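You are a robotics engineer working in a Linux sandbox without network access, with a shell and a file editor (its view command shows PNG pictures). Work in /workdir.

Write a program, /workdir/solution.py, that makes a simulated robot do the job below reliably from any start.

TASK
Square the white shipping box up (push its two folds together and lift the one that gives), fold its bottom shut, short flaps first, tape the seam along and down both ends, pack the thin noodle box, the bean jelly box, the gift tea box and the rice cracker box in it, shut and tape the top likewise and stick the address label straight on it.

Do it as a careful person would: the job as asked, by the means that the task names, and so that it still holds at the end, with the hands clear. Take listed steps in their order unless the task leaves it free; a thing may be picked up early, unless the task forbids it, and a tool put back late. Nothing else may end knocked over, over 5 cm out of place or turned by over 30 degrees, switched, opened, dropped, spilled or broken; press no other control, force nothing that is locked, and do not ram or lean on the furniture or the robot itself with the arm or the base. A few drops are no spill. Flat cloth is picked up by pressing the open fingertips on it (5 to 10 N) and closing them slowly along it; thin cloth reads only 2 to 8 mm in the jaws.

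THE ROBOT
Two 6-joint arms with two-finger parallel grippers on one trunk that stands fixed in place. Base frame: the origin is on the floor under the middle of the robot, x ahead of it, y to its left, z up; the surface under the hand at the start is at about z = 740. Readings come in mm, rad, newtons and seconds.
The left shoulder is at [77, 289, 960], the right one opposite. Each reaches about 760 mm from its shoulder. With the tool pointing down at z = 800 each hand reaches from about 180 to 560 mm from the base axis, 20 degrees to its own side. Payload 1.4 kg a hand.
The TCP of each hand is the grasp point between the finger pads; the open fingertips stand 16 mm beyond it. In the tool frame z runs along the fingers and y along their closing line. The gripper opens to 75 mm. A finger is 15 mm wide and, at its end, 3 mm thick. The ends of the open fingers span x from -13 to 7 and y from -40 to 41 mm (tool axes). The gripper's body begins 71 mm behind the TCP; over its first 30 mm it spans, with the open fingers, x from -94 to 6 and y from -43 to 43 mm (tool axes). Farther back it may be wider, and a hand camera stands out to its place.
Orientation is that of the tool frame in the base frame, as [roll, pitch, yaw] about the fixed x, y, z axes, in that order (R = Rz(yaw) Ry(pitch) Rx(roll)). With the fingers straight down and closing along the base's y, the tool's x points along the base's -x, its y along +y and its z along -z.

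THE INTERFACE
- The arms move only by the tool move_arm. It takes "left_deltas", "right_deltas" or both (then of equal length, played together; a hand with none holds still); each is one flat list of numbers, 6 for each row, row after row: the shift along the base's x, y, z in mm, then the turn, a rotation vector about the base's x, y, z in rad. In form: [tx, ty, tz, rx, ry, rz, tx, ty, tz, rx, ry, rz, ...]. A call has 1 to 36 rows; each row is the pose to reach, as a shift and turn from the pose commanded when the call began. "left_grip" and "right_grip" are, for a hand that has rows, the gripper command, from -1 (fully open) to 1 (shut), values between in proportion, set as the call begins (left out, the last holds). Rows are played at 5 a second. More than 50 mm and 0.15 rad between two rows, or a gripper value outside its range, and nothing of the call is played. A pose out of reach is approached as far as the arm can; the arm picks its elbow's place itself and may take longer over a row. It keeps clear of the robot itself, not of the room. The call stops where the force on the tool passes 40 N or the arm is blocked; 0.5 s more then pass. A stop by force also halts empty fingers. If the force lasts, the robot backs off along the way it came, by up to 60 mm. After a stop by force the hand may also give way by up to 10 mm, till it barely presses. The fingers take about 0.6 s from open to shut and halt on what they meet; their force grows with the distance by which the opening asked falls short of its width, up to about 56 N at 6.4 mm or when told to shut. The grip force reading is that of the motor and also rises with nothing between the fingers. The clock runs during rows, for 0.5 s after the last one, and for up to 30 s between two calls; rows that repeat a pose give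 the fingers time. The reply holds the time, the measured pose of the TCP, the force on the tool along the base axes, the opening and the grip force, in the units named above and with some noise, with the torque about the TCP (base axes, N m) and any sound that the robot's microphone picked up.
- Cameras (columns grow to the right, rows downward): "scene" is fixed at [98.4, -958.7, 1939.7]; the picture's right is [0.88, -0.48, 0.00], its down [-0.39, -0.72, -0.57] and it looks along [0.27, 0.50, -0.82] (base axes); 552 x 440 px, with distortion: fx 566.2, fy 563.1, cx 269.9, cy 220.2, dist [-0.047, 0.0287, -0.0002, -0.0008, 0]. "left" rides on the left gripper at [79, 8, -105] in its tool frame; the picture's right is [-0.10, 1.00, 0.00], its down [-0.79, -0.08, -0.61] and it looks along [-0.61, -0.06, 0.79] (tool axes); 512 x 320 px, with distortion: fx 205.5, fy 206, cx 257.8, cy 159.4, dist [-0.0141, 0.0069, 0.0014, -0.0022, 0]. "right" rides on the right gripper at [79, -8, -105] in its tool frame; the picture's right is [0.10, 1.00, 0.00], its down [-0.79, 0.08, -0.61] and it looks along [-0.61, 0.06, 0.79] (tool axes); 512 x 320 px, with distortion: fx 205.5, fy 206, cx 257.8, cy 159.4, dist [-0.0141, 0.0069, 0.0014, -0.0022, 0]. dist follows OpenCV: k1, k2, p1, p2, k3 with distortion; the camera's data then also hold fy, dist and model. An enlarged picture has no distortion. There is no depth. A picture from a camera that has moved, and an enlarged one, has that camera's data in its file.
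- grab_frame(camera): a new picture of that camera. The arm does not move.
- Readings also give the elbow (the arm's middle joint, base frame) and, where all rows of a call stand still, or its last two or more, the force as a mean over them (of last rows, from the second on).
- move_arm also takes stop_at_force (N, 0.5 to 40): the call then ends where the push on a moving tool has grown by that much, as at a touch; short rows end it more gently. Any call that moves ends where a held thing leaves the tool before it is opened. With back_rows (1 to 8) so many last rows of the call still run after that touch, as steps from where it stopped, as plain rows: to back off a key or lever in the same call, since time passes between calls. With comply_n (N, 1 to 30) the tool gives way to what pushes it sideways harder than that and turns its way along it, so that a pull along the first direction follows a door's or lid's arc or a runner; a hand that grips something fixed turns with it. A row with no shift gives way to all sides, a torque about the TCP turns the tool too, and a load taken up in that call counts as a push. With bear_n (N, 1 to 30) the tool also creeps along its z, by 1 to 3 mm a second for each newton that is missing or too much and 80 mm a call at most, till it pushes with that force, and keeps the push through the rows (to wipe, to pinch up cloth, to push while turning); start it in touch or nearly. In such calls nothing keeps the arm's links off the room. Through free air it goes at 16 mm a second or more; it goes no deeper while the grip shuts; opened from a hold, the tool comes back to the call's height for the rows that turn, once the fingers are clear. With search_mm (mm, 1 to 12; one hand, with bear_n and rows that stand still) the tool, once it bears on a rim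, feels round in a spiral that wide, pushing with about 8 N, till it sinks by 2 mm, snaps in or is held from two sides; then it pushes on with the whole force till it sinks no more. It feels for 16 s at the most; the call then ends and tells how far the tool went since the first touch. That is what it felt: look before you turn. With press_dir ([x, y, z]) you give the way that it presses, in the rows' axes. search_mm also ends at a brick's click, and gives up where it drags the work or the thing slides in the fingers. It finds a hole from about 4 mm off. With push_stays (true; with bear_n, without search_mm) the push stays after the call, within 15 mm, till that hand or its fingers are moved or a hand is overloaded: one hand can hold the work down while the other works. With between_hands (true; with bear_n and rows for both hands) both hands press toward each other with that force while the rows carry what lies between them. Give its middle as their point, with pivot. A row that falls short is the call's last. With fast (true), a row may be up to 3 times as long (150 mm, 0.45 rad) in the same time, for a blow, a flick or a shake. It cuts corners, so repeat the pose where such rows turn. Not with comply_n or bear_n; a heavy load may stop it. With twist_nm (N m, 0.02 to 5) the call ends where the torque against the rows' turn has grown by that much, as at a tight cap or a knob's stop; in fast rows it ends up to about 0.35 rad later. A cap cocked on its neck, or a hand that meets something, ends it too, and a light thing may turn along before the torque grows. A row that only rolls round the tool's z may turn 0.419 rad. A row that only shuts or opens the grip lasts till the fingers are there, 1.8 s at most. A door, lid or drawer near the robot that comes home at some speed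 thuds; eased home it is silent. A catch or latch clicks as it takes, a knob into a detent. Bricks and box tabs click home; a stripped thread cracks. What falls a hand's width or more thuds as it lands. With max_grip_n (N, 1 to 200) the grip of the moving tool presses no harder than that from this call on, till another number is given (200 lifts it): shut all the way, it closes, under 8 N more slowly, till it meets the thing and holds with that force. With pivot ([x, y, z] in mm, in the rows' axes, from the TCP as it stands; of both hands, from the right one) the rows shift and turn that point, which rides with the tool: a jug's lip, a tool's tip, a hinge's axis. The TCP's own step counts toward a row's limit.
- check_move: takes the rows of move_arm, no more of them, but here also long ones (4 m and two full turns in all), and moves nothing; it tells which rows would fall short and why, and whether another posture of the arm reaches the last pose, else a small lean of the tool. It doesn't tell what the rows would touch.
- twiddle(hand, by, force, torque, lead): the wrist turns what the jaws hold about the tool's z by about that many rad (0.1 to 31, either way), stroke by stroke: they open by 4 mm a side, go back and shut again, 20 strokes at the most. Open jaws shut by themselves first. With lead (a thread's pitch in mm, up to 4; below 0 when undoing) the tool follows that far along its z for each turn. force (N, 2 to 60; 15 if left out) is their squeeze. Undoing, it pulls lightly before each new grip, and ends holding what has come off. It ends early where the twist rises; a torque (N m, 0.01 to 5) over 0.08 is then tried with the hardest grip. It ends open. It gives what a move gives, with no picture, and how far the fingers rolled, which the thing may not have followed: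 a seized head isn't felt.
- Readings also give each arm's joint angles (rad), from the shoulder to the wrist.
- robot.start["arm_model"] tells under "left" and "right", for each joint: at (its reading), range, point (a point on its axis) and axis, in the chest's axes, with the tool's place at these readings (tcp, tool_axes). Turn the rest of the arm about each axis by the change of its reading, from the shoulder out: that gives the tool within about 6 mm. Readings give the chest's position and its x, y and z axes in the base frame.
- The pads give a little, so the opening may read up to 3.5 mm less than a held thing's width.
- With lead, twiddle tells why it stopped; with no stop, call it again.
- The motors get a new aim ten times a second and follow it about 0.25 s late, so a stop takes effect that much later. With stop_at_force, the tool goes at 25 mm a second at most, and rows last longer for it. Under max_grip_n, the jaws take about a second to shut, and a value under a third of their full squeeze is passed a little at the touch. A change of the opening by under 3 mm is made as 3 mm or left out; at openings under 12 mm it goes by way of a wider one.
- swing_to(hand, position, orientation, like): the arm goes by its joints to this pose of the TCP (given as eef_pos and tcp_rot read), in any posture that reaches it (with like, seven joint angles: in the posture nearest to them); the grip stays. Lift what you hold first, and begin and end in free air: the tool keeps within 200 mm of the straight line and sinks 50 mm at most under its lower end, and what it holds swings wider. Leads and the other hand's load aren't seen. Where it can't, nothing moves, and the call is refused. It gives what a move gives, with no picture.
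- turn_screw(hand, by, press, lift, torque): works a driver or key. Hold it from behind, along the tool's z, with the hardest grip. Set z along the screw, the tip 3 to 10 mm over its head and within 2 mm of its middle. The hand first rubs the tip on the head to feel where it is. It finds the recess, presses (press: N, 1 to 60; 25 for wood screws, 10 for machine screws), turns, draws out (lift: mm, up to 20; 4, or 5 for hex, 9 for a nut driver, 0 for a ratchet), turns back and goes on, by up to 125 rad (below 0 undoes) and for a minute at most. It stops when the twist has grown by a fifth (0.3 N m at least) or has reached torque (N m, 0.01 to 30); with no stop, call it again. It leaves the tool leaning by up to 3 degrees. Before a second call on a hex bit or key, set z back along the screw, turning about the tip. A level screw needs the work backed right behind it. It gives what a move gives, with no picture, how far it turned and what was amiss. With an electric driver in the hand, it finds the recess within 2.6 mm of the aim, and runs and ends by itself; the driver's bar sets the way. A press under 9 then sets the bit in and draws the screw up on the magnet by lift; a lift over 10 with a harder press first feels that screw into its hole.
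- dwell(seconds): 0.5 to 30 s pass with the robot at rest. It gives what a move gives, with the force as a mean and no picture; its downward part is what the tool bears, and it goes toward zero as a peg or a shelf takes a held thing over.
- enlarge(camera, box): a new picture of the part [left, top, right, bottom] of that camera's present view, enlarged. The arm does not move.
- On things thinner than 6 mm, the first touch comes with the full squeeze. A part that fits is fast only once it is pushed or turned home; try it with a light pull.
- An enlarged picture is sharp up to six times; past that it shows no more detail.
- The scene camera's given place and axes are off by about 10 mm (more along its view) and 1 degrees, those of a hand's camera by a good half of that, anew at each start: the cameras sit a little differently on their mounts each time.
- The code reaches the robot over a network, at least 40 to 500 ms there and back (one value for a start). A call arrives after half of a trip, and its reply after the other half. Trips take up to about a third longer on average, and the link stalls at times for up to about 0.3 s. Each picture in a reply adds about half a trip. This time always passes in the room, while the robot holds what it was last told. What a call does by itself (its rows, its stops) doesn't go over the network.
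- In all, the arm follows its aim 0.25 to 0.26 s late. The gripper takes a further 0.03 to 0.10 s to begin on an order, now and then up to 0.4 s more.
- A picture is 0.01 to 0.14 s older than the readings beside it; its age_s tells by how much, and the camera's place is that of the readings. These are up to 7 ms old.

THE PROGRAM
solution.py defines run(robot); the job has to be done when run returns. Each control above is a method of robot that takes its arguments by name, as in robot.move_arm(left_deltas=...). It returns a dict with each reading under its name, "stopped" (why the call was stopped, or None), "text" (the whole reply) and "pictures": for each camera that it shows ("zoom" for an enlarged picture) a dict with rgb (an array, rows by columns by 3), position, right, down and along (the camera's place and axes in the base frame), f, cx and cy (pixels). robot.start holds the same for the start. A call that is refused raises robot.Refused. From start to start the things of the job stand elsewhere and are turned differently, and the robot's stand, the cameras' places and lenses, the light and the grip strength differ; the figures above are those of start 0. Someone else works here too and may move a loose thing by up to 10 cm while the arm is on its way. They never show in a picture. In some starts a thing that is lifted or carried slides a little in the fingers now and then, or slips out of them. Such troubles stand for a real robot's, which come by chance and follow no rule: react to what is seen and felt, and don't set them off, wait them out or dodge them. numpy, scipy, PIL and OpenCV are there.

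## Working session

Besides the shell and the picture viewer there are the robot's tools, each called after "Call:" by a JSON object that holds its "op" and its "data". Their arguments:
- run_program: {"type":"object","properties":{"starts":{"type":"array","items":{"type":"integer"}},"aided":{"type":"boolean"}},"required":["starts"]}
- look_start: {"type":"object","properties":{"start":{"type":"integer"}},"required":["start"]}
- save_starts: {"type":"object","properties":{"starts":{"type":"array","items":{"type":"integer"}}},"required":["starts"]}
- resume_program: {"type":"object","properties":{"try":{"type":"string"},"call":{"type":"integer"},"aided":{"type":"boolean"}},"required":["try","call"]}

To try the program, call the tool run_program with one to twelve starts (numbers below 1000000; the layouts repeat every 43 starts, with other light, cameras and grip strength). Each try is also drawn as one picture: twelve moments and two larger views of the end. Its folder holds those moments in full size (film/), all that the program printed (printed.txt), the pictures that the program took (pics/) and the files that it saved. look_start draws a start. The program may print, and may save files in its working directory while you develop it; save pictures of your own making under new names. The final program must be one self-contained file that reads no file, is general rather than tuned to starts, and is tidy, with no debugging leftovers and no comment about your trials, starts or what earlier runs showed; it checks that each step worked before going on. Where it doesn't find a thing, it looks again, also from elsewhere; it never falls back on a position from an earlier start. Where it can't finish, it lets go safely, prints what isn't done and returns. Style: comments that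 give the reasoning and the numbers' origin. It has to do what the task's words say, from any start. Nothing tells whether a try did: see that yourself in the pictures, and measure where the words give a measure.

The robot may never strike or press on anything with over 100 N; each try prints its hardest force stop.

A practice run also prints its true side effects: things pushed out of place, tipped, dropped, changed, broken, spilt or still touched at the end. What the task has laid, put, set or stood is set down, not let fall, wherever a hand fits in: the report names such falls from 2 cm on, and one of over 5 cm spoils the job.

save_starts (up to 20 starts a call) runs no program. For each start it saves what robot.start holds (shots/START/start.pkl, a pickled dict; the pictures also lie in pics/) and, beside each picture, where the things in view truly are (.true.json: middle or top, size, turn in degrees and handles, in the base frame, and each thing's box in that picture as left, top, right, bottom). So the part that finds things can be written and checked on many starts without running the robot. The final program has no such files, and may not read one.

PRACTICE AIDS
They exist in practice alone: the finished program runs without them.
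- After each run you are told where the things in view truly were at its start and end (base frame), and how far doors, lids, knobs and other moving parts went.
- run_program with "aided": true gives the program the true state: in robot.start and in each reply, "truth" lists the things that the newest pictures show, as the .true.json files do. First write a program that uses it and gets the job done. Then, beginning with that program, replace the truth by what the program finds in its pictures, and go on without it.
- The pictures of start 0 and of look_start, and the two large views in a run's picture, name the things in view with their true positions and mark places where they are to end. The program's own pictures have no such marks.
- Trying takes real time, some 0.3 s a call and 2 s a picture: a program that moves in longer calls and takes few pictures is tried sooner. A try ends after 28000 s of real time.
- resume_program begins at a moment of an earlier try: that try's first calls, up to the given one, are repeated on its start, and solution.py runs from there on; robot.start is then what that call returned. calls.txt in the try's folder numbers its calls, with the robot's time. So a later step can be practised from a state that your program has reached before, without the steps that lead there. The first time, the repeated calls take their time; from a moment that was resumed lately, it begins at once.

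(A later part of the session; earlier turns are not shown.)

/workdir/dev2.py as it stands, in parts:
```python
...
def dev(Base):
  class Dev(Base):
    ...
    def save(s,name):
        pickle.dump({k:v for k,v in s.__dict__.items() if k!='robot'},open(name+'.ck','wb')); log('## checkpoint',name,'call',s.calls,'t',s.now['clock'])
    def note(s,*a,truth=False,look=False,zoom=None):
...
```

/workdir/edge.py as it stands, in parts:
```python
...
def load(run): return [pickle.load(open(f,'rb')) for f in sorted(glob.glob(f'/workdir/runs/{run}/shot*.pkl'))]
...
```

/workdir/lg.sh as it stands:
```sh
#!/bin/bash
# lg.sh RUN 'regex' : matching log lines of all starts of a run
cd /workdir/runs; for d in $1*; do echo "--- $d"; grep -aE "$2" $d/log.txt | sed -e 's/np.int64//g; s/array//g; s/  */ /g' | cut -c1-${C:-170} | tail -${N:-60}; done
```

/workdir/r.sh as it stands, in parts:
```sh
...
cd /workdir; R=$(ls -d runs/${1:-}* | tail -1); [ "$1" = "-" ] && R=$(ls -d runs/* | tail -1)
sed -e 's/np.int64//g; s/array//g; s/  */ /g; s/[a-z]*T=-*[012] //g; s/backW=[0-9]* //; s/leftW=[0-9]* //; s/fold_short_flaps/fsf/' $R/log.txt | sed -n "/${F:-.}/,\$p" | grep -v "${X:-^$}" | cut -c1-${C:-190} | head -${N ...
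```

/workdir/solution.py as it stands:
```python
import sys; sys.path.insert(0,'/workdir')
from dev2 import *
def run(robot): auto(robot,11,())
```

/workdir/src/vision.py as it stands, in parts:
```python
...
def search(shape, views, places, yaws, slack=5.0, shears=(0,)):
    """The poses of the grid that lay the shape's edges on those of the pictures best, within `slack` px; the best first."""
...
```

```bash
cd /workdir
C=330 ./lg.sh 072 'FAILED|checkpoint s[0-9]' | sed 's/## checkpoint //; s/ t [0-9.]*//' | tr '\n' ' ' | sed 's/---/\n/g'
```

```text
 072_start1 s0 call 53 s1 call 69 FAILED squaring the box Trouble('the right hand cannot reach [ 405. -550. 865.] (-0.07, [-0.66, 1.15, 0.54, 1.61, 1.3, -0.71])') square:290 crack_open:283 move:334 reach:294 
 072_start12 s0 call 53 s1 call 69 s2 call 108 s3 call 125 s4 call 177 s5 call 255 s6 call 289 FAILED packing Trouble('stopped in row 5 (right hand): the force on the tool passed its limit at 53 N (the readings are from after the stop); the commanded pose is now the measured one') pack:160 put_in:144 put:105 move:336 play:287 
 072_start15 s0 call 53 s1 call 70 s2 call 102 s3 call 117 s4 call 169 FAILED taping the bottom Trouble('the right hand cannot reach [ 259. -251. 921.] (-0.16, [-0.1, -0.87, 2.74, 0.83, 1.43, 2.22])') <lambda>:236 tape:218 spin:205 move:334 reach:294 
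 072_start2 s0 call 53 s1 call 69 s2 call 109 s3 call 126 s4 call 178 FAILED taping the bottom Trouble('the carton is not to be seen') <lambda>:236 tape:218 spin:207 find_box:140 find:93 
 072_start3 s0 call 56 s1 call 73 s2 call 114 s3 call 131 s4 call 183 s5 call 260 s6 call 291 s7 call 475 s8 call 517 FAILED taping the top Trouble("left hand out of reach, approached as far as the arm can: row 11 (row 11: the arm would meet the robot's body; short by 22.0 mm and 0.07 rad)") <lambda>:237 tape:223 move:336 play:287 
 072_start4 s0 call 53 s1 call 72 s2 call 111 s3 call 126 FAILED folding the bottom shut Trouble('the left hand cannot reach [ 459. -99. 1002.] (-0.04, [0.57, 1.03, 0.37, 1.21, 0.61, -1.09])') <lambda>:235 shut:136 fold_short_flaps:79 swing:347 
 072_start5 s0 call 53 s1 call 70 s2 call 104 FAILED standing it up Trouble('the carton is not to be seen') stand_up:239 tip_over:233 find_box:140 find:93 
 072_start7 s0 call 53 s1 call 69 FAILED squaring the box Trouble('the right hand cannot reach [ 418. -597. 809.] (-0.06, [-0.8, 1.37, 0.35, 1.6, 1.19, -0.29])') square:290 crack_open:283 move:334 reach:294 
```

```bash
cd /workdir && for s in 1 7 5; do echo "--- $s"; sed -n '/== 2/,$p' runs/072_start$s/log.txt | grep -av 'ang \|find the flat' | sed 's/  */ /g' | cut -c1-150 | head -40; done
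```

```text
--- 1
== 2 squaring the box
[72 131s] flat [427.9 -69.1 -91. ] [ 400. -235. -90.]
[73 131s] two 1 175
[79 147s] flat [ 411.7 -204.1 -89.7] [ 400. -235. -90.]
[80 147s] two 1 175
[86 163s] flat [ 408.4 -222.9 -90.6] [ 400. -235. -90.]
[92 173s] crease 750.58 1 -0.4
[95 177s] span 317.96 0.0
FAILED squaring the box Trouble('the right hand cannot reach [ 405. -550. 865.] (-0.07, [-0.66, 1.15, 0.54, 1.61, 1.3, -0.71])') square:290 crack_open
[97 179s] end
--- 7
== 2 squaring the box
[72 138s] flat [ 469.8 -304.7 -67.4] [ 400. -275. -90.]
[73 138s] two 1 175
[79 157s] flat [ 432.2 -292. -82.8] [ 400. -275. -90.]
[80 157s] two 1 175
[86 174s] flat [ 418.2 -285.2 -88.3] [ 400. -275. -90.]
 true box [ 407. -371. 747.] -89.0
[87 174s] two 1 175
[93 190s] flat [ 415.6 -283.4 -89.1] [ 400. -275. -90.]
 true box [ 403. -369. 747.] -89.5
[100 202s] crease 754.73 2 0.24
[104 212s] span 403.34 9.29
FAILED squaring the box Trouble('the right hand cannot reach [ 418. -597. 809.] (-0.06, [-0.8, 1.37, 0.35, 1.6, 1.19, -0.29])') square:290 crack_open:
[106 215s] end
--- 5
== 2 squaring the box
[73 156s] flat [ 445.6 -212.1 -91.4] [ 430. -255. -90.]
[74 156s] two 1 175
[80 174s] flat [ 439.8 -246.7 -90.7] [ 430. -255. -90.]
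[88 188s] crease 750.16 3 0.26
[92 198s] span 404.69 15.3
[97 212s] over
[101 222s] box
[104 222s] find the carton (array([ 441.7, -252. , -90.5, 5.2]), 200, 400, 42)
## checkpoint s2 call 104 t 222.1
== 3 standing it up
[109 234s] pinch
 true box [ 428.5 -256.5 828.5] -90.2
[111 239s] top
 true box [ 400.5 -242.5 895.5] -92.3
[116 248s] box
[119 248s] find the carton (array([ 428.9, -203.8, -93.6, 16.4]), 183, 396, 28)
[124 264s] pinch
 true box [ 462.5 -199.5 762. ] -113.3
[126 269s] top
 true box [ 463. -198. 768.] -112.9
[131 279s] box
[134 279s] find the carton (array([ 364.1, -232.4, -92.4, -1.6]), 80, 271, -10)
[137 290s] find the carton (array([ 363.9, -236.9, -92.3, -1.7]), 69, 270, -15)
[150 320s] find the carton (array([ 324.1, -193. , -111. , -3.8]), 28, 253, -52)
FAILED standing it up Trouble('the carton is not to be seen') stand_up:239 tip_over:233 find_box:140 find:93
[150 320s] end
```

```bash
cd /workdir && for s in 1 7 5; do echo "--- $s"; grep -a 'crack_open\|square\|tumble' runs/072_start$s/moves.txt | sed 's/  */ /g; s/g=[0-9.]*//g' | cut -c1-190 | head -26; done; grep -a -A3 'span\|over\|box$' runs/072_start5/log.txt | grep -a ang | cut -c1-120; python3 - <<'E'
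import glob,pickle,cv2,numpy as np
ims=[]
for s,idx in ((1,[-4,-3,-2]),(7,[-3,-2]),(5,None)):
    fs=sorted(glob.glob(f'/workdir/runs/072_start{s}/shot*.pkl'))
    if idx is None: fs=[f for f in fs if pickle.load(open(f,'rb'))['cam']=='scene'][1:8]
    else: fs=[fs[i] for i in idx]
    for f in fs:
        p=pickle.load(open(f,'rb')); im=cv2.resize(p['rgb'],(400,320))[...,::-1].copy(); cv2.putText(im,f"{s} {p['call']} {p['tag'][-22:]}",(3,14),0,0.5,(0,255,255),1); ims.append(im)
while len(ims)%4: ims.append(ims[0]*0)
cv2.imwrite('/workdir/v/a.png',np.vstack([np.hstack(ims[i:i+4]) for i in range(0,len(ims),4)]))
E
```

```text
--- 1
88 168.2 crack_open:258 l tip=[410.5 -91.1 836.3] d=[ 0.8 -0.7 0.4] F=[-8.4 6.5 -0.3]  r tip=[ 408. -525.6 836.5] d=[ 2.6 -0.9 2.1] F=[-1.3 0.2 1.4]  
89 169.4 crack_open:259 l tip=[411.9 -91.9 764.8] d=[ 1.9 -1.9 4.5] F=[ 3.6 -3.1 1. ]  r tip=[ 405.8 -525.5 762.4] d=[ 1. -0.9 2.3] F=[-4.5 2.4 0.4]  
90 171.0 crack_open:260 l tip=[406.9 -88.3 740.4] d=[ 0.5 -4.3 11.4] F=[-8.8 6.3 4.5]  r tip=[ 405.6 -526.2 742. ] d=[-0.1 -1.3 6.1] F=[-3.9 0.8 3.4]  
91 171.9 crack_open:264 r tip=[ 403.2 -522.3 745. ] d=[-2.6 -0.5 -5.8] F=[-2.4 1.3 -1. ]  
92 172.7 crack_open:264 r tip=[ 403.2 -522.3 751. ] d=[-1.9 -0.8 -4. ] F=[ 0.7 -2.1 -1.7]  
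93 174.5 crack_open:270 l tip=[ 409.6 -101.7 740.9] d=[ 4. 6.5 12.7] F=[-3. 2.9 2.6]  
94 175.7 crack_open:272 l tip=[ 408.6 -109.5 742.2] d=[ 4.7 11. 3.8] F=[ 5.1 -0.3 2.2]  r tip=[ 402.5 -515.5 753.9] d=[ 1.3 -23.4 -2.9] F=[ 0.6 -4.8 0.4]  
95 177.1 crack_open:273 l tip=[ 398.9 -143. 751.7] d=[-1.8 2. 1.3] F=[-7.8 6.7 3. ]  r tip=[ 396. -460.6 767.6] d=[-0.1 -1.4 1.8] F=[ 1.2 -0.7 -0.7]  
97 179.2 crack_open:282 l tip=[ 406.2 -120.7 741. ] d=[ 0.5 -8.7 7.6] F=[-9. 5.3 1.5]  r tip=[ 403.5 -491.6 799.7] d=[ 0.3 2.9 -2. ] F=[-9.6 6.9 0.2]  
--- 7
95 196.3 crack_open:258 l tip=[ 412.4 -148.1 837.8] d=[-0.6 2.1 1.6] F=[-8.7 7.4 -0.5]  r tip=[ 388.8 -560.7 837.2] d=[-1.1 -0.4 1.8] F=[-0.5 1.4 0.6]  
96 197.6 crack_open:259 l tip=[ 413.8 -152.2 764.9] d=[ 0.3 -1.8 4.7] F=[ 3.6 -1.7 1.1]  r tip=[ 420.1 -585.2 760.7] d=[-0.6 -0.5 0.3] F=[-7.9 8.1 1.5]  
97 199.1 crack_open:260 l tip=[ 412. -147.7 740.7] d=[ 1.7 -3.6 12.4] F=[-0.2 0. 3.3]  r tip=[ 422.6 -587.8 746.1] d=[ 1.4 -2.7 10.5] F=[ 4.3 -5.7 6. ]  
98 200.4 crack_open:264 r tip=[ 418.7 -583.6 750.2] d=[-2. -0.9 -4.8] F=[ 9.5 -8.8 -1.8]  
99 201.3 crack_open:264 r tip=[ 419.5 -581.3 753.1] d=[-1.8 1.3 -5.5] F=[-5.3 5.5 -1.5]  
100 202.1 crack_open:264 r tip=[ 419.2 -581.1 754.5] d=[-1.8 1.1 -5.3] F=[-7.2 7.1 0.6]  
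101 204.0 crack_open:270 l tip=[ 413.7 -155. 740.7] d=[ 3.6 12.3 13.3] F=[-4.3 8.5 5.5]  
102 205.3 crack_open:272 l tip=[ 413.8 -171.1 742.9] d=[ 4.9 10.2 4.7] F=[ 1.3 -0.5 3.3]  r tip=[ 421.2 -577.4 755.9] d=[ 3.1 -23.4 -7.3] F=[ 4.6 -9.6 -1. ]  
103 206.8 crack_open:273 l tip=[ 413.6 -172.7 744.1] d=[ 8.8 34.4 -9.2] F=[-2.1 10.6 4. ]  r tip=[ 422.2 -575.8 755.7] d=[ 5.4 -50.5 -9.3] F=[ 5.4 -14.1 0.4]  
104 212.2 crack_open:277 l tip=[ 409.3 -176.3 742.6] d=[ 4.6 30.4 -10.4] F=[0. 6.4 1.4]  r tip=[ 432.5 -559.1 833.2] d=[ 7.7 -50. -6.3] F=[ 6. -15. 3.3]  
106 214.7 crack_open:282 l tip=[ 409. -173.6 740.9] d=[ 0.2 -0.7 7.9] F=[ 0.1 -0.5 1.9]  r tip=[ 423.1 -573.6 799.4] d=[ 3.1 -17.5 -2.3] F=[-7.6 6.2 -0.3]  
--- 5
82 180.2 crack_open:258 l tip=[ 441.2 -112.5 838.4] d=[-0.4 1.2 2.5] F=[-9.2 6.7 -0.2]  r tip=[ 427.6 -544.1 836.9] d=[-0.5 -0.7 2. ] F=[-1.9 2.1 0.4]  
83 181.8 crack_open:259 l tip=[ 442.9 -114.1 762.7] d=[ 1.2 -0.2 2.9] F=[-9.5 6.2 0.3]  r tip=[ 435.3 -550.1 764.6] d=[-0.9 -1.3 4.1] F=[-2.6 1.9 0.5]  
84 183.4 crack_open:260 l tip=[ 440.5 -109.5 741.9] d=[ 1.3 -1.1 13.6] F=[-7.6 6. 4.4]  r tip=[ 436.6 -550.5 741.6] d=[ 0.1 -1.3 6. ] F=[-4.8 3.5 2.1]  
85 184.6 crack_open:264 r tip=[ 435.3 -545.5 745.7] d=[-0.4 -0.3 -3.7] F=[ 4.4 -4.7 -3. ]  
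86 185.7 crack_open:264 r tip=[ 435.6 -545.8 749.5] d=[-0.8 -0.4 -4. ] F=[ 0.3 -1.4 -0.3]  
87 186.7 crack_open:264 r tip=[ 435.3 -545.5 749.5] d=[-0.7 -0.4 -4. ] F=[ 0.6 -0.4 -1.4]  
88 187.7 crack_open:264 r tip=[ 435.8 -545.9 749.9] d=[-0.7 -0.4 -4.5] F=[ 0.7 -0.8 -1.3]  
89 189.7 crack_open:270 l tip=[ 439.8 -116.5 745.2] d=[ 0.6 15.2 18.4] F=[-7.2 9.4 6.9]  
90 191.1 crack_open:272 l tip=[ 441.7 -132.2 743.5] d=[ 5.5 12.8 7.6] F=[-9.5 10.5 5.8]  r tip=[ 435.8 -541.3 752.2] d=[ 3.2 -23.9 -5.7] F=[ 6.5 -11.1 -1.2]  
91 192.7 crack_open:273 l tip=[ 441.9 -134. 745. ] d=[ 9.4 36.3 -2.9] F=[-2.5 10.7 5.7]  r tip=[ 436.3 -538.5 752.7] d=[ 7.9 -52.7 -12.6] F=[ 1.7 -11.1 -1.3]  
92 198.4 crack_open:277 l tip=[ 441.8 -133.9 745.2] d=[ 9.3 36.3 -2.7] F=[-1.2 11.1 4.4]  r tip=[ 437.3 -512.4 836.4] d=[ 7.4 -49. -6.9] F=[ 0.6 -10.8 2.5]  
94 202.5 square:297 l tip=[ 442.3 -132.5 744. ] d=[ 5.5 12.7 8.3] F=[-1.4 4.3 3.8]  r tip=[ 439.6 -395.3 912.6] d=[ 5.6 -10. 10.3] F=[ 3. -4.4 6.3]  
95 204.0 square:298 l tip=[ 443.5 -131.2 743.5] d=[ 4.8 -3.4 13.2] F=[ 7.2 -3.5 1.9]  r tip=[ 439.2 -356.9 913.3] d=[ 7.1 -2. 18. ] F=[ 5.2 -5.3 8.2]  
96 206.9 square:299 l tip=[444.8 30.1 905.8] d=[ 1.2 -1.3 -3.4] F=[-1.9 0.7 -1.5]  
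97 212.1 square:300 r tip=[ 438.9 -255.2 865.6] d=[ 7.4 0.6 16.5] F=[ 3.7 -3.7 7.7]  
99 217.2 square:302 r tip=[ 438.3 -353.1 934.5] d=[-0.4 1.2 -1.1] F=[ 2.8 -1.5 -0.7]  
100 218.4 square:303 r tip=[ 419.6 -350.1 982.3] d=[ 0.5 0.6 -2.8] F=[ 2.1 -0.1 -0.1]  
105 227.6 tumble:327 l tip=[409. -77.2 939.7] d=[-1.9 0.6 -0.1] F=[0.4 0.3 0.5]  r tip=[ 406.6 -425.1 941.2] d=[-0.8 0.9 1.3] F=[-2.3 1.6 -1.2]  
106 229.6 tumble:328 l tip=[ 409.9 -115.2 773.3] d=[-0.4 0.8 0.9] F=[-8.2 5.4 2.6]  r tip=[ 408.2 -389.8 779.4] d=[ 0.6 -2.1 2. ] F=[-1.1 0.9 1.8]  
107 230.6 tumble:329 r tip=[ 407.5 -387.2 777.7] d=[ 0.5 -1.7 2.3] F=[-0.2 -1.1 0.9]  
108 232.0 tumble:330 l tip=[ 412.2 -128.3 774. ] d=[1.7 5.3 1.6] F=[-6.8 4.9 0.1]  r tip=[ 409.9 -377.4 775.2] d=[ 2. -7.2 -1.8] F=[ 1.4 -2.9 -0.5]  
109 233.8 tumble:331 l tip=[ 411.1 -130.5 774.9] d=[ 2.7 29. -20.1] F=[-4.2 10.8 1. ]  r tip=[ 408.4 -374.8 776.9] d=[ 13. -31. -8.4] F=[ 1.1 -7.1 -0.8]  
111 239.1 tumble:333 l tip=[ 377.1 -154. 940.7] d=[ 2. 5.8 -10.7] F=[-0.1 0.5 -1.4]  r tip=[ 370.2 -352.9 935.7] d=[-0.9 -3.5 -6.9] F=[-0.1 -1. -2.2]  
113 241.3 tumble:335 l tip=[ 378.4 -155.7 928.8] d=[2.3 4.6 0.5] F=[-3.2 4.6 1.2]  r tip=[ 370.6 -353.1 914.4] d=[-0.1 -4.3 -2.8] F=[ 0. -0.4 -0.7]  
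114 243.6 tumble:336 l tip=[ 379.8 -101.8 904.5] d=[-0.2 -0.7 -3.3] F=[ 7.7 -6.5 0. ]  r tip=[ 380.3 -408. 908.4] d=[0.3 1.1 0.7] F=[-1.4 3.2 -0.8]  
115 244.8 tumble:337 l tip=[380.3 -81.9 935. ] d=[-0.4 -0.4 -4.7] F=[ 6.6 -5.7 0.3]  r tip=[ 380.1 -427.8 941.2] d=[0. 1.2 1.2] F=[-3.3 4.6 -1.6]  
   ang  backB=0 backT=0 backW=178 rightB=-0 rightT=-0 rightW=2 ('box', [432.0, -212.0, 742.0], -91.0, 0)
   ang  backB=0 backW=148 frontT=0 leftB=0 leftT=0 leftW=32 rightB=-0 rightT=-0 rightW=32 ('box', [427.0, -248.0, 742.0]
   ang  backB=0 backT=0 backW=45 frontB=0 frontT=0 leftW=135 rightB=-0 rightT=-0 rightW=135 ('box', [427.0, -250.0, 742.
   ang  backB=0 backT=0 backW=96 frontB=0 rightB=-0 rightT=-0 rightW=84 ('box', [427.0, -250.0, 742.0], -90.0, 0)
   ang  backB=0 backT=0 backW=107 rightB=-0 rightT=-0 rightW=73 ('box', [415.0, -203.0, 742.0], -92.0, 0)
   ang  backB=0 backT=0 backW=163 rightB=0 rightT=0 rightW=17 ('box', [495.0, -123.0, 742.0], -113.0, 0)
   ang  backB=0 backT=0 backW=163 rightB=0 rightT=0 rightW=17 ('box', [495.0, -123.0, 742.0], -113.0, 0)
```

View /workdir/v/a.png

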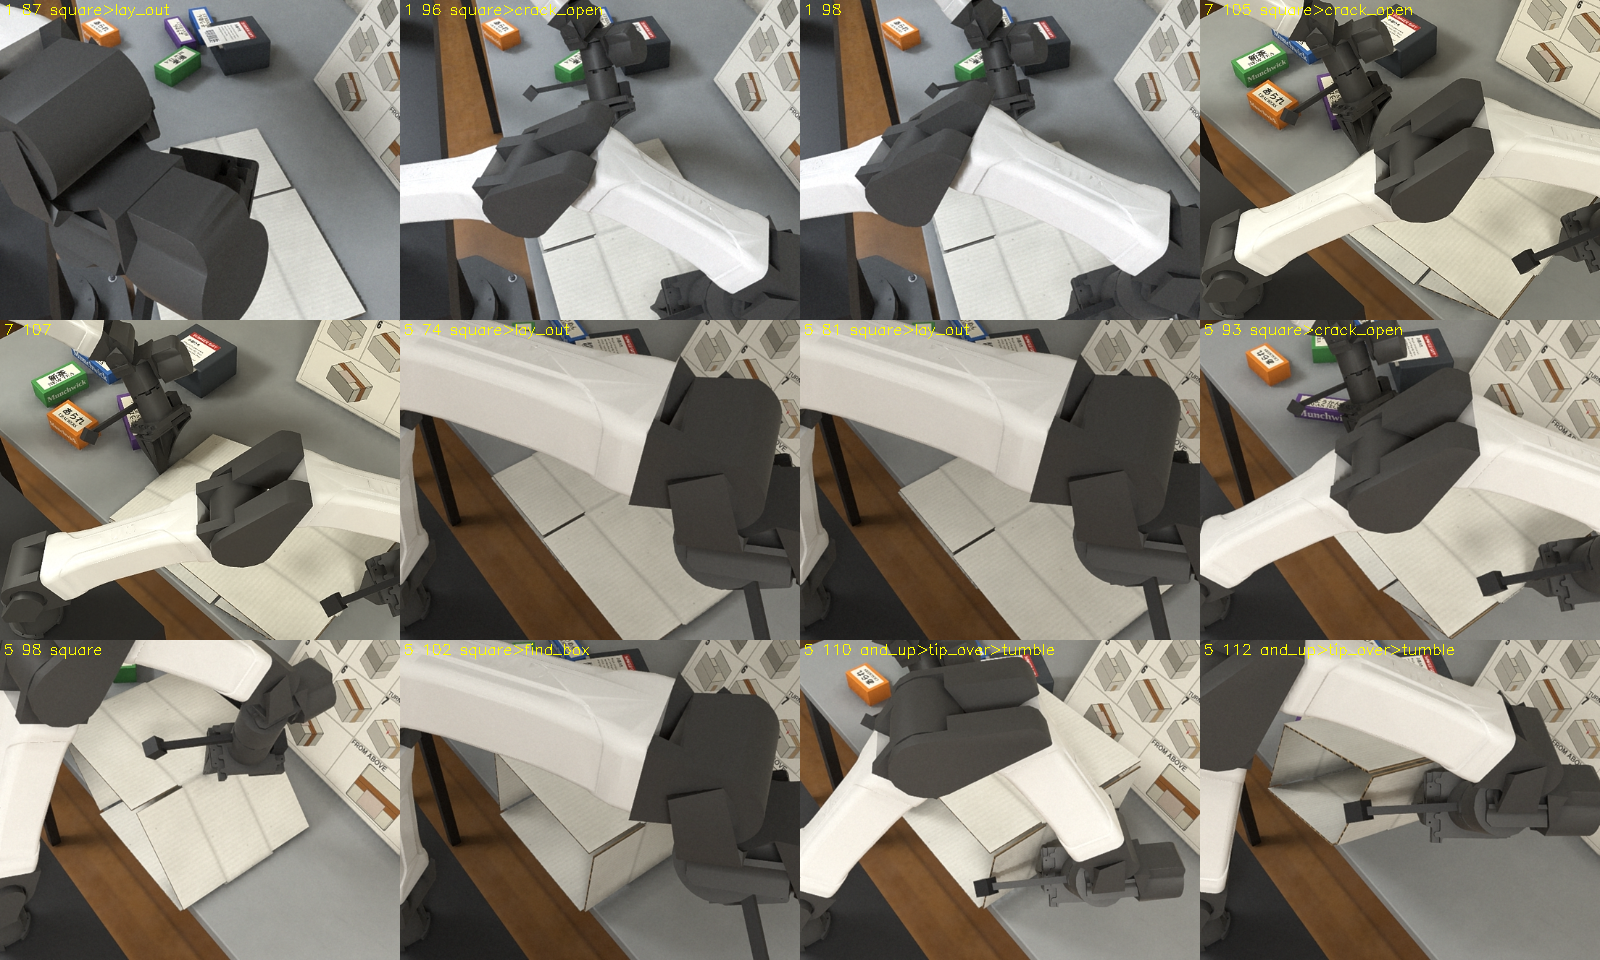

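```bash
cd /workdir && for r in 034 035; do echo "-- $r"; grep -a 'ang' runs/${r}_start0/log.txt | sed 's/  */ /g; s/[a-z]*[BT]=-*[0-9]* //g' | cut -c1-70 | head -14 | tr '\n' ';'; echo; done; grep -n -A14 'def run' runs/035_start0/solution.py | cut -c1-200 | head -30; for s in 2 3 4 12 15; do echo "--- $s"; sed -n '/over/,/long flap/p' runs/072_start$s/log.txt | grep -a 'rightW\|leftW\|span\|find the c\|straighten' | sed 's/  */ /g; s/[a-z]*[BT]=-*[0-9]* //g; s/(.box.*//; s/backW=[0-9]* //; s/find the carton//;s/array//' | cut -c1-70 | head -12| tr '\n' ';'; echo; done
```

```text
-- 034
 ang backW=86 leftW=94 rightW=94 ('box', [375.0, -251.0, 742.0], -95.0;hang 130.3 118.1 [357.0, -268.0, 799.0] 21 [ 350.6 -138.9 913.5] [ 325;
-- 035
 ang backW=86 leftW=94 rightW=94 ('box', [375.0, -251.0, 742.0], -95.0;hang 93.8 77.0 [303.0, -236.0, 885.0] 93 [ 353.8 -125.6 918.8] [ 330.4; ang backW=104 leftW=76 rightW=76 ('box', [304.0, -236.0, 876.0], -94.;
3:def run(robot):
4-    b=Job(robot,'/workdir/runs/033_start0/sq90.ck')
5-    u=turn(Z,-95.4)[:,0]; v=cross(Z,u); O=vec(375,-251,740)
6-    def fold(angle, off=0.0, push=0.0):
7-        steep = np.interp(angle, [2, 70, 90, 110], [1, 35, 60, 75]); out = cosd(steep) * u + sind(steep) * Z
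8-        corner = O + (LONG / 2 + WIDE * cosd(angle) + 3) * u + (2.5 + WIDE * sind(angle)) * Z
9-        return (*by_tip(corner + off * out, poking(-u, 20, 0)), -push * out)
10-    b.move(right=[fold(a,push=7) for a in (105,120,134)],speed=60)
11-    b.call('dwell',seconds=14)
12-    b.move(right=[fold(a,push=p) for a,p in ((120,4),(105,2),(92,0))]+[fold(85,off=25)],speed=60)
13-    c,u,a=b.walls(); v=cross(Z,u); O=vec(*b.truth['box']['centre'][:2],740); b.save('squared')
14-    side={'left':-1,'right':1}
15-    def at(h,z,off=0,push=0,up=0,th=90):
16-        R=poking(-side[h]*u,38,0 if h=='left' else 20)
17-        return (*by_tip(O-33*v+(z+up)*Z+(side[h]*(LONG/2+4+off)+z*cosd(th))*u,R),-side[h]*push*u)
--- 2
 ang leftW=135 rightW=135 ;[109 202s]  (([ 385.4, -242.6, -89.2, 7.7]), 174, 404, 26); ang leftW=81 rightW=81 ; ang leftW=81 rightW=81 ; ang rightW=80 ;[126 225s]  (([ 398.1, -242.9, -89.9, 9.6]), 172, 345, 46); ang rightW=80 ;[129 225s]  (([ 398.2, -242.9, -89.8, 9.6]), 171, 345, 46);[132 238s] straighten 2.6 2.6; ang rightW=90 ;[139 246s]  (([ 396.5, -232.4, -89.7, -0.2]), 208, 427, 55);
--- 3
 ang leftW=135 rightW=135 ; ang rightW=82 ;[114 215s]  (([ 398.2, -229. , -89.3, 7.3]), 244, 432, 71); ang leftW=82 rightW=82; ang leftW=81 rightW=81 ; ang rightW=80 ;[131 239s]  (([ 392.7, -240.4, -89. , 10.2]), 192, 342, 58); ang rightW=80 ;[134 239s]  (([ 392.6, -240.3, -89. , 10.3]), 194, 342, 58);[137 253s] straighten 2.5 2.5; ang rightW=90 ;[144 262s]  (([ 396.3, -235.9, -89.5, -0.1]), 233, 429, 72);
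--- 4
 ang leftW=135 rightW=135 ; ang rightW=83 ;[111 218s]  (([ 419.7, -290.9, -89.2, 6.2]), 256, 416, 80); ang leftW=82 rightW=82 ; ang leftW=82 rightW=82 ; ang rightW=80 ;[126 242s]  (([ 402.5, -290.3, -88.4, 9.4]), 261, 390, 93); ang rightW=80 ;[129 242s]  (([ 402.3, -290. , -88.4, 9.5]), 265, 390, 94);[132 257s] straighten 2.6 2.6; ang rightW=89 ;[139 266s]  (([ 402.9, -286.4, -89. , 0.7]), 277, 417, 103);
--- 12
 ang leftW=135 rightW=135 ; ang rightW=82 ;[108 208s]  (([ 405.7, -228.9, -90.1, 7.3]), 241, 431, 71); ang leftW=82 rightW=82 ; ang leftW=82 rightW=82 ; ang rightW=82 ;[125 233s]  (([ 399.4, -241.4, -90.4, 8.3]), 215, 335, 77); ang rightW=82 ;[128 233s]  (([ 399.3, -241.5, -90.5, 8.2]), 222, 339, 80);[131 247s] straighten 2.6 2.6; ang rightW=91 ;[138 256s]  (([ 399.4, -234.5, -90.1, -0.8]), 260, 427, 88);
--- 15
 ang leftW=135 rightW=135 ; ang rightW=83 ;[102 204s]  (([ 405.7, -221.9, -89.6, 7.1]), 227, 432, 56); ang leftW=82 rightW=82; ang leftW=81 rightW=81 ; ang rightW=80 ;[117 229s]  (([ 395.7, -240.2, -89.1, 10.6]), 181, 309, 60); ang rightW=80 ;[120 229s]  (([ 395.7, -239.9, -89.1, 10.6]), 180, 309, 62);[123 244s] straighten 2.6 2.6; ang rightW=90 ;[130 253s]  (([ 399.4, -233.4, -89.6, 0.3]), 240, 432, 79);
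```

```bash
cd /workdir && for s in 2 15; do echo "--- $s"; sed -n '/tent/,$p' runs/072_start$s/log.txt | sed 's/  */ /g; s/[a-z]*T=-*[0-9]* //g; s/array//' | cut -c1-150 | head -24; grep -a 'press_flaps\|stroke' runs/072_start$s/moves.txt | sed 's/  */ /g; s/g=[0-9.]*//g' | cut -c1-170 | head -22; done; cat > pick.py <<'E'
"""pick.py RUN s:regex[:max] ... -> v/a.png of the shots whose 'cam tag' matches"""
import glob,pickle,cv2,re,sys,os,numpy as np
ims=[]; W=int(os.environ.get('W',400)); K=int(os.environ.get('K',4)); H=W*4//5
for a in sys.argv[2:]:
    s,rx,*n=a.split(':'); P=[pickle.load(open(f,'rb')) for f in sorted(glob.glob(f'/workdir/runs/{sys.argv[1]}_start{s}/shot*.pkl'))]
    P=[p for p in P if re.search(rx,f"{p['cam']} {p['tag']} {p['call']}")]
    if n: P=P[:int(n[0])] if int(n[0])>0 else P[int(n[0]):]
    for p in P:
        h=min(H,W*p['rgb'].shape[0]//p['rgb'].shape[1]); im=np.zeros((H,W,3),np.uint8); im[:h]=cv2.resize(p['rgb'],(W,h),interpolation=cv2.INTER_AREA)[...,::-1]
        cv2.putText(im,f"{s} {p['call']} {p['tag'][-22:]}",(3,14),0,0.5,(0,255,255),1); ims.append(im)
while len(ims)%K: ims.append(ims[0]*0)
cv2.imwrite('/workdir/v/a.png',np.vstack([np.hstack(ims[i:i+K]) for i in range(0,len(ims),K)]))
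E
python3 pick.py 072 '2:scene.*(shut |stroke|tape )' '2:right.*follow' '15:scene.*(shut |stroke|tape )' '15:right.*follow'
```

```text
--- 2
[167 298s] tent
 ang backB=35 backW=90 frontB=27 leftB=85 leftW=90 rightB=86 rightW=90 ('box', [314.0, -233.0, 876.0], -89.0, 90)
[177 323s] pressed [26.1 70.5 9.3]
[178 323s] follow [ 396.5 -232.4 -89.7] [ 398.9 -237. -89. ] 86 195
## checkpoint s4 call 178 t 322.8
== 5 taping the bottom
[180 329s] find the tape gun (([ 311.3, -692.4, 5.2, 0. ]), 37, 49, 22)
[186 343s] gun up
 ang backB=65 backW=90 frontB=64 leftB=88 leftW=90 rightB=88 ('box', [316.0, -235.0, 876.0], -88.0, 90)
 true gun ([414, -531, 1005], 91, 90) expected [ 403.6 -533.9 1005.8] gap 21.8
 ~ heard: rip, rip call 192
 ~ heard: snap call 197
[206 398s] box
 ang backB=28 frontB=52 leftB=89 leftW=88 rightB=88 rightW=88 ('box', [300.0, -139.0, 876.0], -86.0, 90)
 true box [ 387. -136.5 876. ] -86.2
[209 398s] find the carton (([ 383.8, -141.2, -87.2, 0. ]), 155, 396, 9)
[209 398s] strip
 ang backB=28 frontB=52 leftB=89 leftW=88 rightB=88 rightW=88 ('box', [300.0, -139.0, 876.0], -86.0, 90)
## checkpoint strip189 call 210 t 397.9
[213 416s] box
 ang backB=28 backW=91 frontB=50 leftB=88 leftW=89 rightB=87 rightW=89 ('box', [405.0, -142.0, 876.0], -177.0, 90)
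 true box [ 408.5 -229. 876. ] -177.2
[216 416s] find the carton (([ 404.6, -233.2, 1.3, 0. ]), 170, 396, 16)
[219 432s] box
169 300.0 press_flaps:121 l tip=[ 411.9 -161.7 1041.8] d=[0.6 0.6 1.9] F=[ 7.6 -4.3 2.9]  
170 304.5 press_flaps:122 r tip=[ 326.9 -283.7 1030.8] d=[ 0.3 -1.2 -1.1] F=[ 2.4 -1.1 3.2]  
171 308.4 press_flaps:123 r tip=[ 356.9 -283.7 929.5] d=[18.6 6.7 29.5] F=[-1.3 -1.6 10.1]  
172 312.4 press_flaps:124 l tip=[ 421.4 -162.1 936.3] d=[ 43.9 -30.6 69.6] F=[ 3.3 -1.5 11. ]  
173 313.9 press_flaps:125 l tip=[ 419.7 -161. 931.5] d=[ 64.1 -59.3 111.4] F=[ 1.7 0.1 15.6]  r tip=[ 358.2 -282. 933.3] d=[-0.9 0.5 0.9] F=[-1.1 -0.3 -1.3]  
174 315.3 press_flaps:126 r tip=[ 335.9 -282.8 1018.6] d=[-0.8 0. -3.5] F=[-1.7 1.2 -4. ]  
175 316.6 press_flaps:127 l tip=[ 420.7 -164.3 944.2] d=[ 43.8 -31.8 77.1] F=[-2.3 4. 7.5]  
176 318.2 press_flaps:128 l tip=[ 421.8 -162.6 939.6] d=[ 72.1 -64. 130.9] F=[-2.3 6.2 18.9]  
186 343.1 stroke:171 r tip=[ 419.3 -537.9 1056.8] d=[ -3.1 -3. -22.7] F=[ 1.7 -6.1 -0.5]  
189 344.6 stroke:174 r tip=[ 418.1 -497.1 1035.5] d=[ -4.5 -1.4 -23. ] F=[ 1.6 -2.5 -3.1]  
190 345.4 stroke:175 r tip=[ 418.6 -496.6 1035.4] d=[ -4.2 -1.1 -22.5] F=[ 0.9 -1. -3.7]  
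191 346.5 stroke:176 r tip=[ 418.6 -481.3 1035.1] d=[ -3.9 -1.2 -23.3] F=[-1. -0.2 -5.8]  
192 351.5 stroke:178 r tip=[ 417.5 -471.8 1106.6] d=[ -1.5 -2. -24.6] F=[ 0.9 -1.3 -6.6]  
193 358.7 stroke:179 r tip=[ 411.7 -342.6 1128.4] d=[ 2.1 -48.1 15.7] F=[ 3.4 -10.4 4.5]  
194 362.6 stroke:180 l tip=[396. -17.1 981.5] d=[ 0.8 -0.4 -2.5] F=[-4.7 0.8 -2.1]  
196 369.0 stroke:182 r tip=[ 406.7 -181.2 1102.5] d=[-0.9 -1.3 -7.2] F=[ 0. -1.2 -1.9]  
197 373.1 stroke:183 r tip=[ 411.4 -283. 1063. ] d=[-3. 4.9 0.1] F=[-1.9 1.4 1.4]  
198 377.9 stroke:184 r tip=[ 417.7 -535.1 1164.8] d=[ -2.8 -1.2 -24.4] F=[ 0.3 0.6 -1.3]  
--- 15
[158 310s] tent
 ang backB=35 backW=90 frontB=27 leftB=85 leftW=90 rightB=86 rightW=90 ('box', [307.0, -240.0, 876.0], -90.0, 90)
[168 337s] pressed [16.4 71.7 2.9]
[169 337s] follow [ 399.4 -233.4 -89.6] [ 400.7 -235. -89.3] 80 193
## checkpoint s4 call 169 t 336.7
== 5 taping the bottom
[171 344s] find the tape gun (([ 312.1, -693.9, 5.7, 0. ]), 36, 51, 21)
[177 358s] gun up
 ang backB=75 backW=90 frontB=75 leftB=89 leftW=90 rightB=89 ('box', [306.0, -241.0, 876.0], -90.0, 90)
 true gun ([393, -539, 1004], 89, 90) expected [ 402.5 -533.3 1005.6] gap 21.8
 ~ heard: rip, rip call 182
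 ~ heard: snap call 188
[196 414s] box
 ang backB=36 leftB=86 leftW=90 rightB=87 rightW=90 ('box', [272.0, -130.0, 876.0], -66.0, 90)
 true box [351.5 -94. 876. ] -65.5
[199 414s] find the carton (([355.5, -89.8, -65. , 0. ]), 158, 307, 36)
[199 414s] strip
 ang backB=36 leftB=86 leftW=90 rightB=87 rightW=90 ('box', [272.0, -130.0, 876.0], -66.0, 90)
## checkpoint strip189 call 200 t 414.3
[204 436s] box
 ang backB=39 backW=90 frontB=51 leftB=87 rightB=88 rightW=90 ('box', [304.0, -163.0, 876.0], -132.0, 90)
[207 436s] find the carton (([ 374.3, -215.3, 48.6, 0. ]), 147, 370, -2)
FAILED taping the bottom Trouble('the right hand cannot reach [ 259. -251. 921.] (-0.16, [-0.1, -0.87, 2.74, 0.83, 1.43, 2.22])') <lambda>:236 tape:21
[208 443s] end
160 312.4 press_flaps:121 l tip=[ 414.3 -163.2 1042.4] d=[-0.1 0.2 3.3] F=[-7.5 7.7 -5.4]  
161 317.1 press_flaps:122 r tip=[ 331.1 -285.2 1032.5] d=[ 1.3 -0.9 0.5] F=[-3.1 -0.4 -1.6]  
162 321.2 press_flaps:123 r tip=[ 361.8 -286.2 930.5] d=[18.9 5.8 28.8] F=[-0.5 -0.4 9.9]  
163 325.4 press_flaps:124 l tip=[ 418.5 -162.2 933.9] d=[ 39.6 -30.7 71.4] F=[-1.6 3.5 7.8]  
164 327.1 press_flaps:125 l tip=[ 416.5 -161.4 929.4] d=[ 59.4 -61.5 114.4] F=[ 3.6 0.1 16.3]  r tip=[ 362.6 -284.6 933.1] d=[ 0.6 -0.9 0.9] F=[-4.4 1.3 -1.5]  
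165 328.6 press_flaps:126 r tip=[ 339.7 -284.5 1019.4] d=[-0.3 -0.5 -2.5] F=[-0.8 1.9 -1.4]  
166 330.1 press_flaps:127 l tip=[ 417.1 -163.1 938.3] d=[ 38.5 -31.2 75.1] F=[-4.3 5.1 8.3]  
167 331.8 press_flaps:128 l tip=[ 416.2 -161.6 932.1] d=[ 65.3 -66. 129.9] F=[ 2.8 2.7 20.2]  
177 357.9 stroke:171 r tip=[ 418.1 -537.8 1056.6] d=[ -4.9 -4.5 -22.9] F=[ 3.6 -5.7 -1.9]  
180 360.0 stroke:174 r tip=[ 418.4 -494.9 1035. ] d=[ -4.9 -0.6 -22.3] F=[ 2.4 -7.6 -1.5]  
181 361.3 stroke:176 r tip=[ 418.6 -480. 1035.9] d=[ -4.4 -1.4 -21.1] F=[ 0.4 -2.1 -3.8]  
182 366.5 stroke:178 r tip=[ 417.2 -473.7 1107.6] d=[ -3.3 -5.6 -22.8] F=[-4. 4.5 -9.1]  
183 373.8 stroke:179 r tip=[ 413.3 -338.9 1126.3] d=[ 0.6 -45.1 11.3] F=[ 3.7 -11.4 1.4]  
184 377.9 stroke:180 l tip=[400.1 -14.5 982. ] d=[ 1.7 0.3 -1.6] F=[ 3.6 -2.6 1.2]  
186 384.8 stroke:182 r tip=[ 415.1 -190.8 1126.1] d=[ 4.8 -11.9 15. ] F=[ 3.9 -3.6 3. ]  
187 389.1 stroke:183 r tip=[ 414.9 -283.7 1063.2] d=[-1.7 4.2 -0.1] F=[0.3 1.1 1.5]  
188 393.9 stroke:184 r tip=[ 417.7 -534.4 1164.4] d=[ -3.2 -1.3 -23.5] F=[ -2.1 6.8 -10.4]  
```

View /workdir/v/a.png

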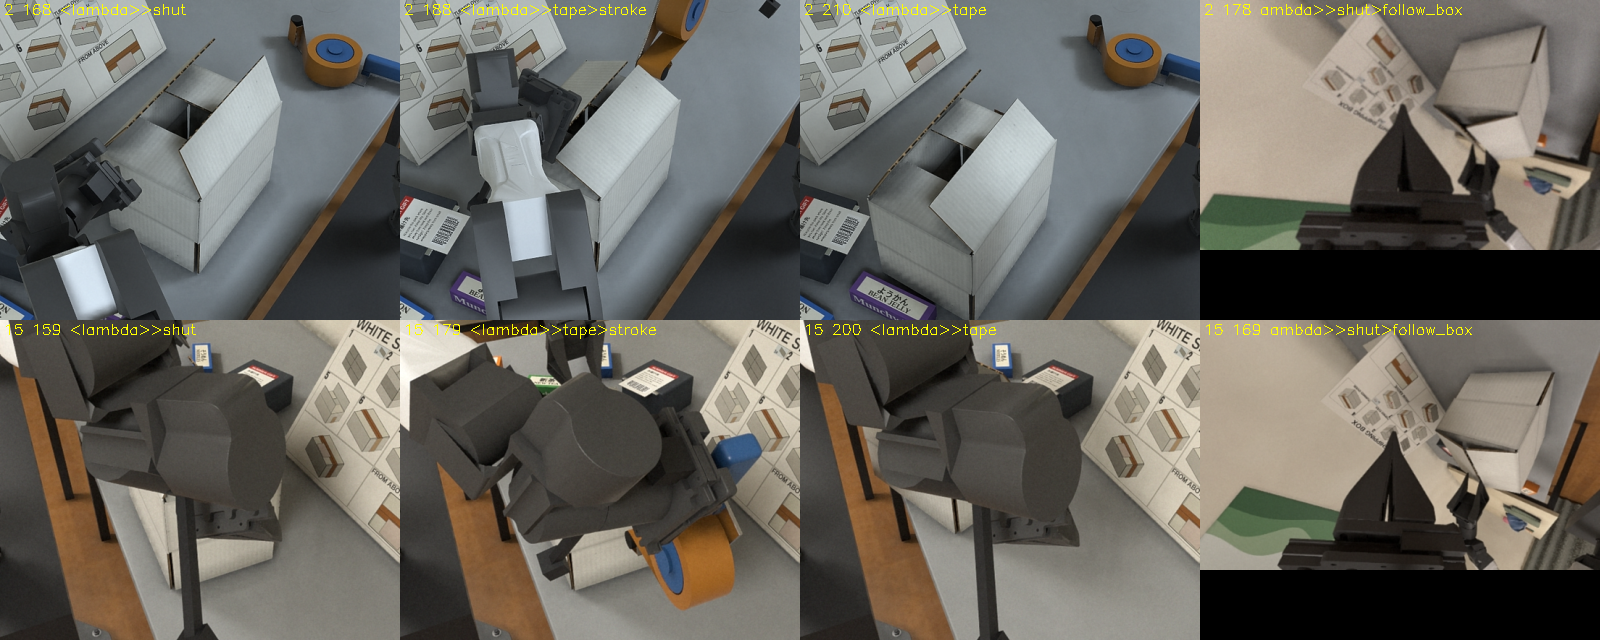

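```bash
cd /workdir && grep -a pressed runs/072_start*/log.txt | cut -c6-80; f(){ sed 's/  */ /g; s/[a-z]*T=-*[0-9]* //g; s/array//; s/g=[0-9.]*//g; s/fold_short_flaps/fsf/; s/ d=[^F]*F=[^]]*]//g' | cut -c1-150; }; echo --4; sed -n '/139 266s/,$p' runs/072_start4/log.txt | f | head; grep -a 'fold_short\|bend_long' runs/072_start4/moves.txt | f | head -16;  echo --12; sed -n '/== 6/,/hand_on/p' runs/072_start12/log.txt | grep -av ' ang' | f;  echo --3; sed -n '/checkpoint strip105/,$p' runs/072_start3/log.txt | grep -av ' ang' | f; grep -a 'spin' runs/072_start3/moves.txt | f | tail -4; python3 pick.py 072 '4:(left.*fold_short|scene.*shut>find)' '12:scene.*(tip_over|straighten)>' '3:scene.*spin:-2' 
```

```text
072_start12/log.txt:[176 335s] pressed [-1.8 66.9 -4.6]
072_start15/log.txt:[168 337s] pressed [16.4 71.7  2.9]
072_start2/log.txt:[177 323s] pressed [26.1 70.5  9.3]
072_start3/log.txt:[182 343s] pressed [-3.6 67.6 -5.5]
072_start3/log.txt:[516 948s] pressed [-3.7 69.6 -5.8]
--4
[139 266s] find the carton (([ 402.9, -286.4, -89. , 0.7]), 277, 417, 103)
[148 285s] bridge 4.5 [-17.4 -0.6 -25.2]
[152 290s] long flap -1 2.6 [-1.1 2. -0.2]
[162 312s] long flap 1 0.0 [-0.9 3.1 2. ]
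[166 320s] box
 ang backB=-1 backW=90 frontB=6 leftB=63 rightB=72 rightW=90 ('box', [329.0, -258.0, 876.0], -115.0, 90)
[169 320s] find the carton (([ 393.8, -298.2, -112.1, 3.6]), 127, 291, 3)
FAILED folding the bottom shut Trouble('the left hand cannot reach [ 459. -99. 1002.] (-0.04, [0.57, 1.03, 0.37, 1.21, 0.61, -1.09])') <lambda>:235 sh
[169 320s] end
 ang backB=-1 backW=90 frontB=6 leftB=63 rightB=72 rightW=90 ('box', [329.0, -258.0, 876.0], -115.0, 90)
140 270.8 fsf:79 l tip=[381.8 -88.6 992.7]  r tip=[ 392.4 -481.4 1028.2]  
141 272.4 fsf:80 l tip=[ 386.2 -144.4 996.3]  r tip=[ 391.6 -387. 991.7]  
142 273.3 fsf:81 l tip=[ 386.5 -145.8 991.3]  r tip=[ 390.8 -385.4 993.6]  
143 275.6 fsf:82 l tip=[ 391.6 -183.1 986.3]  r tip=[ 389.5 -350.9 987.2]  
144 277.4 fsf:83 l tip=[ 389. -218.9 956. ]  r tip=[ 389.8 -314. 957.7]  
145 279.2 fsf:84 l tip=[ 388.5 -223.5 921. ]  r tip=[ 389.3 -306.6 921.8]  
146 280.9 fsf:90 r tip=[ 385.3 -282.3 924. ]  
147 282.3 fsf:91 r tip=[ 384.9 -287. 903.5]  
148 285.0 fsf:92 l tip=[ 386.9 -161.1 1016.5]  
150 286.7 bend_long_flap:97 l tip=[ 313.7 -132.8 999.9]  
151 288.6 bend_long_flap:98 l tip=[ 313.7 -197.4 991. ]  
152 290.4 bend_long_flap:99 l tip=[ 313.2 -198.8 991. ]  
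153 292.9 bend_long_flap:103 l tip=[ 353.3 -201.7 991.8]  
154 295.6 bend_long_flap:110 r tip=[ 389. -288.2 1041.9]  
156 301.1 bend_long_flap:113 l tip=[ 405.1 -200.4 1023.2]  
157 302.9 bend_long_flap:114 l tip=[ 356.9 -210.2 1022.1]  
--12
== 6 turning the box over
[262 538s] pinch
 true box [ 391.5 -238. 876. ] 91.6
[264 543s] top
 true box [ 425. -238. 869.] 89.1
[269 552s] box
[272 552s] find the carton (([ 391.2, -232.7, -90.6, 0. ]), 178, 292, 66)
[279 565s] pinch
 true box [ 427. -237. 829.] 88.6
[281 569s] top
 true box [ 388.5 -238. 802. ] 88.4
[286 578s] box
[289 578s] find the carton (([ 399.6, -233.8, -91. , 0. ]), 177, 292, 66)
## checkpoint s6 call 289 t 577.5
== 7 packing
[289 578s] box
[292 578s] find the carton (([ 399.4, -233.5, -91.2, 0. ]), 172, 292, 65)
[304 599s] MOVED [('rice cracker box', ([299.3, 301.5, 168.1]), array([297.2, 307.9, 172.4]))]
[304 599s] hand_on thin noodle box (-1, np.float64(0.0), np.float64(-0.0), np.float64(0.0)) [ 360. -25. -165.]
--3
## checkpoint strip105 call 551 t 1025.7
[554 1042s] box
[557 1042s] find the carton (([ 391.8, -234.7, 6.1, 0. ]), 157, 222, 83)
[560 1059s] box
[563 1059s] find the carton (([ 324.5, -230.1, -55.9, 0. ]), 127, 212, 58)
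## checkpoint spun105 call 563 t 1059.0
[565 1068s] find the tape gun (([ 312.2, -695.6, 5.2, 0. ]), 38, 49, 23)
FAILED taping the top Trouble("left hand out of reach, approached as far as the arm can: row 11 (row 11: the arm would meet the robot's body; short by
[572 1084s] end
552 1030.8 spin:204 l tip=[ 282.9 -147.4 877. ]  r tip=[ 512.2 -318.1 874.5]  
553 1037.6 spin:205 l tip=[ 483.9 -119.7 864.9]  r tip=[ 313.4 -348.7 871.4]  
558 1047.5 spin:204 l tip=[ 241.2 -195.6 874.9]  r tip=[ 546.5 -271.5 875.9]  
559 1054.2 spin:205 l tip=[453.4 -90.4 867.9]  r tip=[ 342.8 -379.9 870.2]  
```

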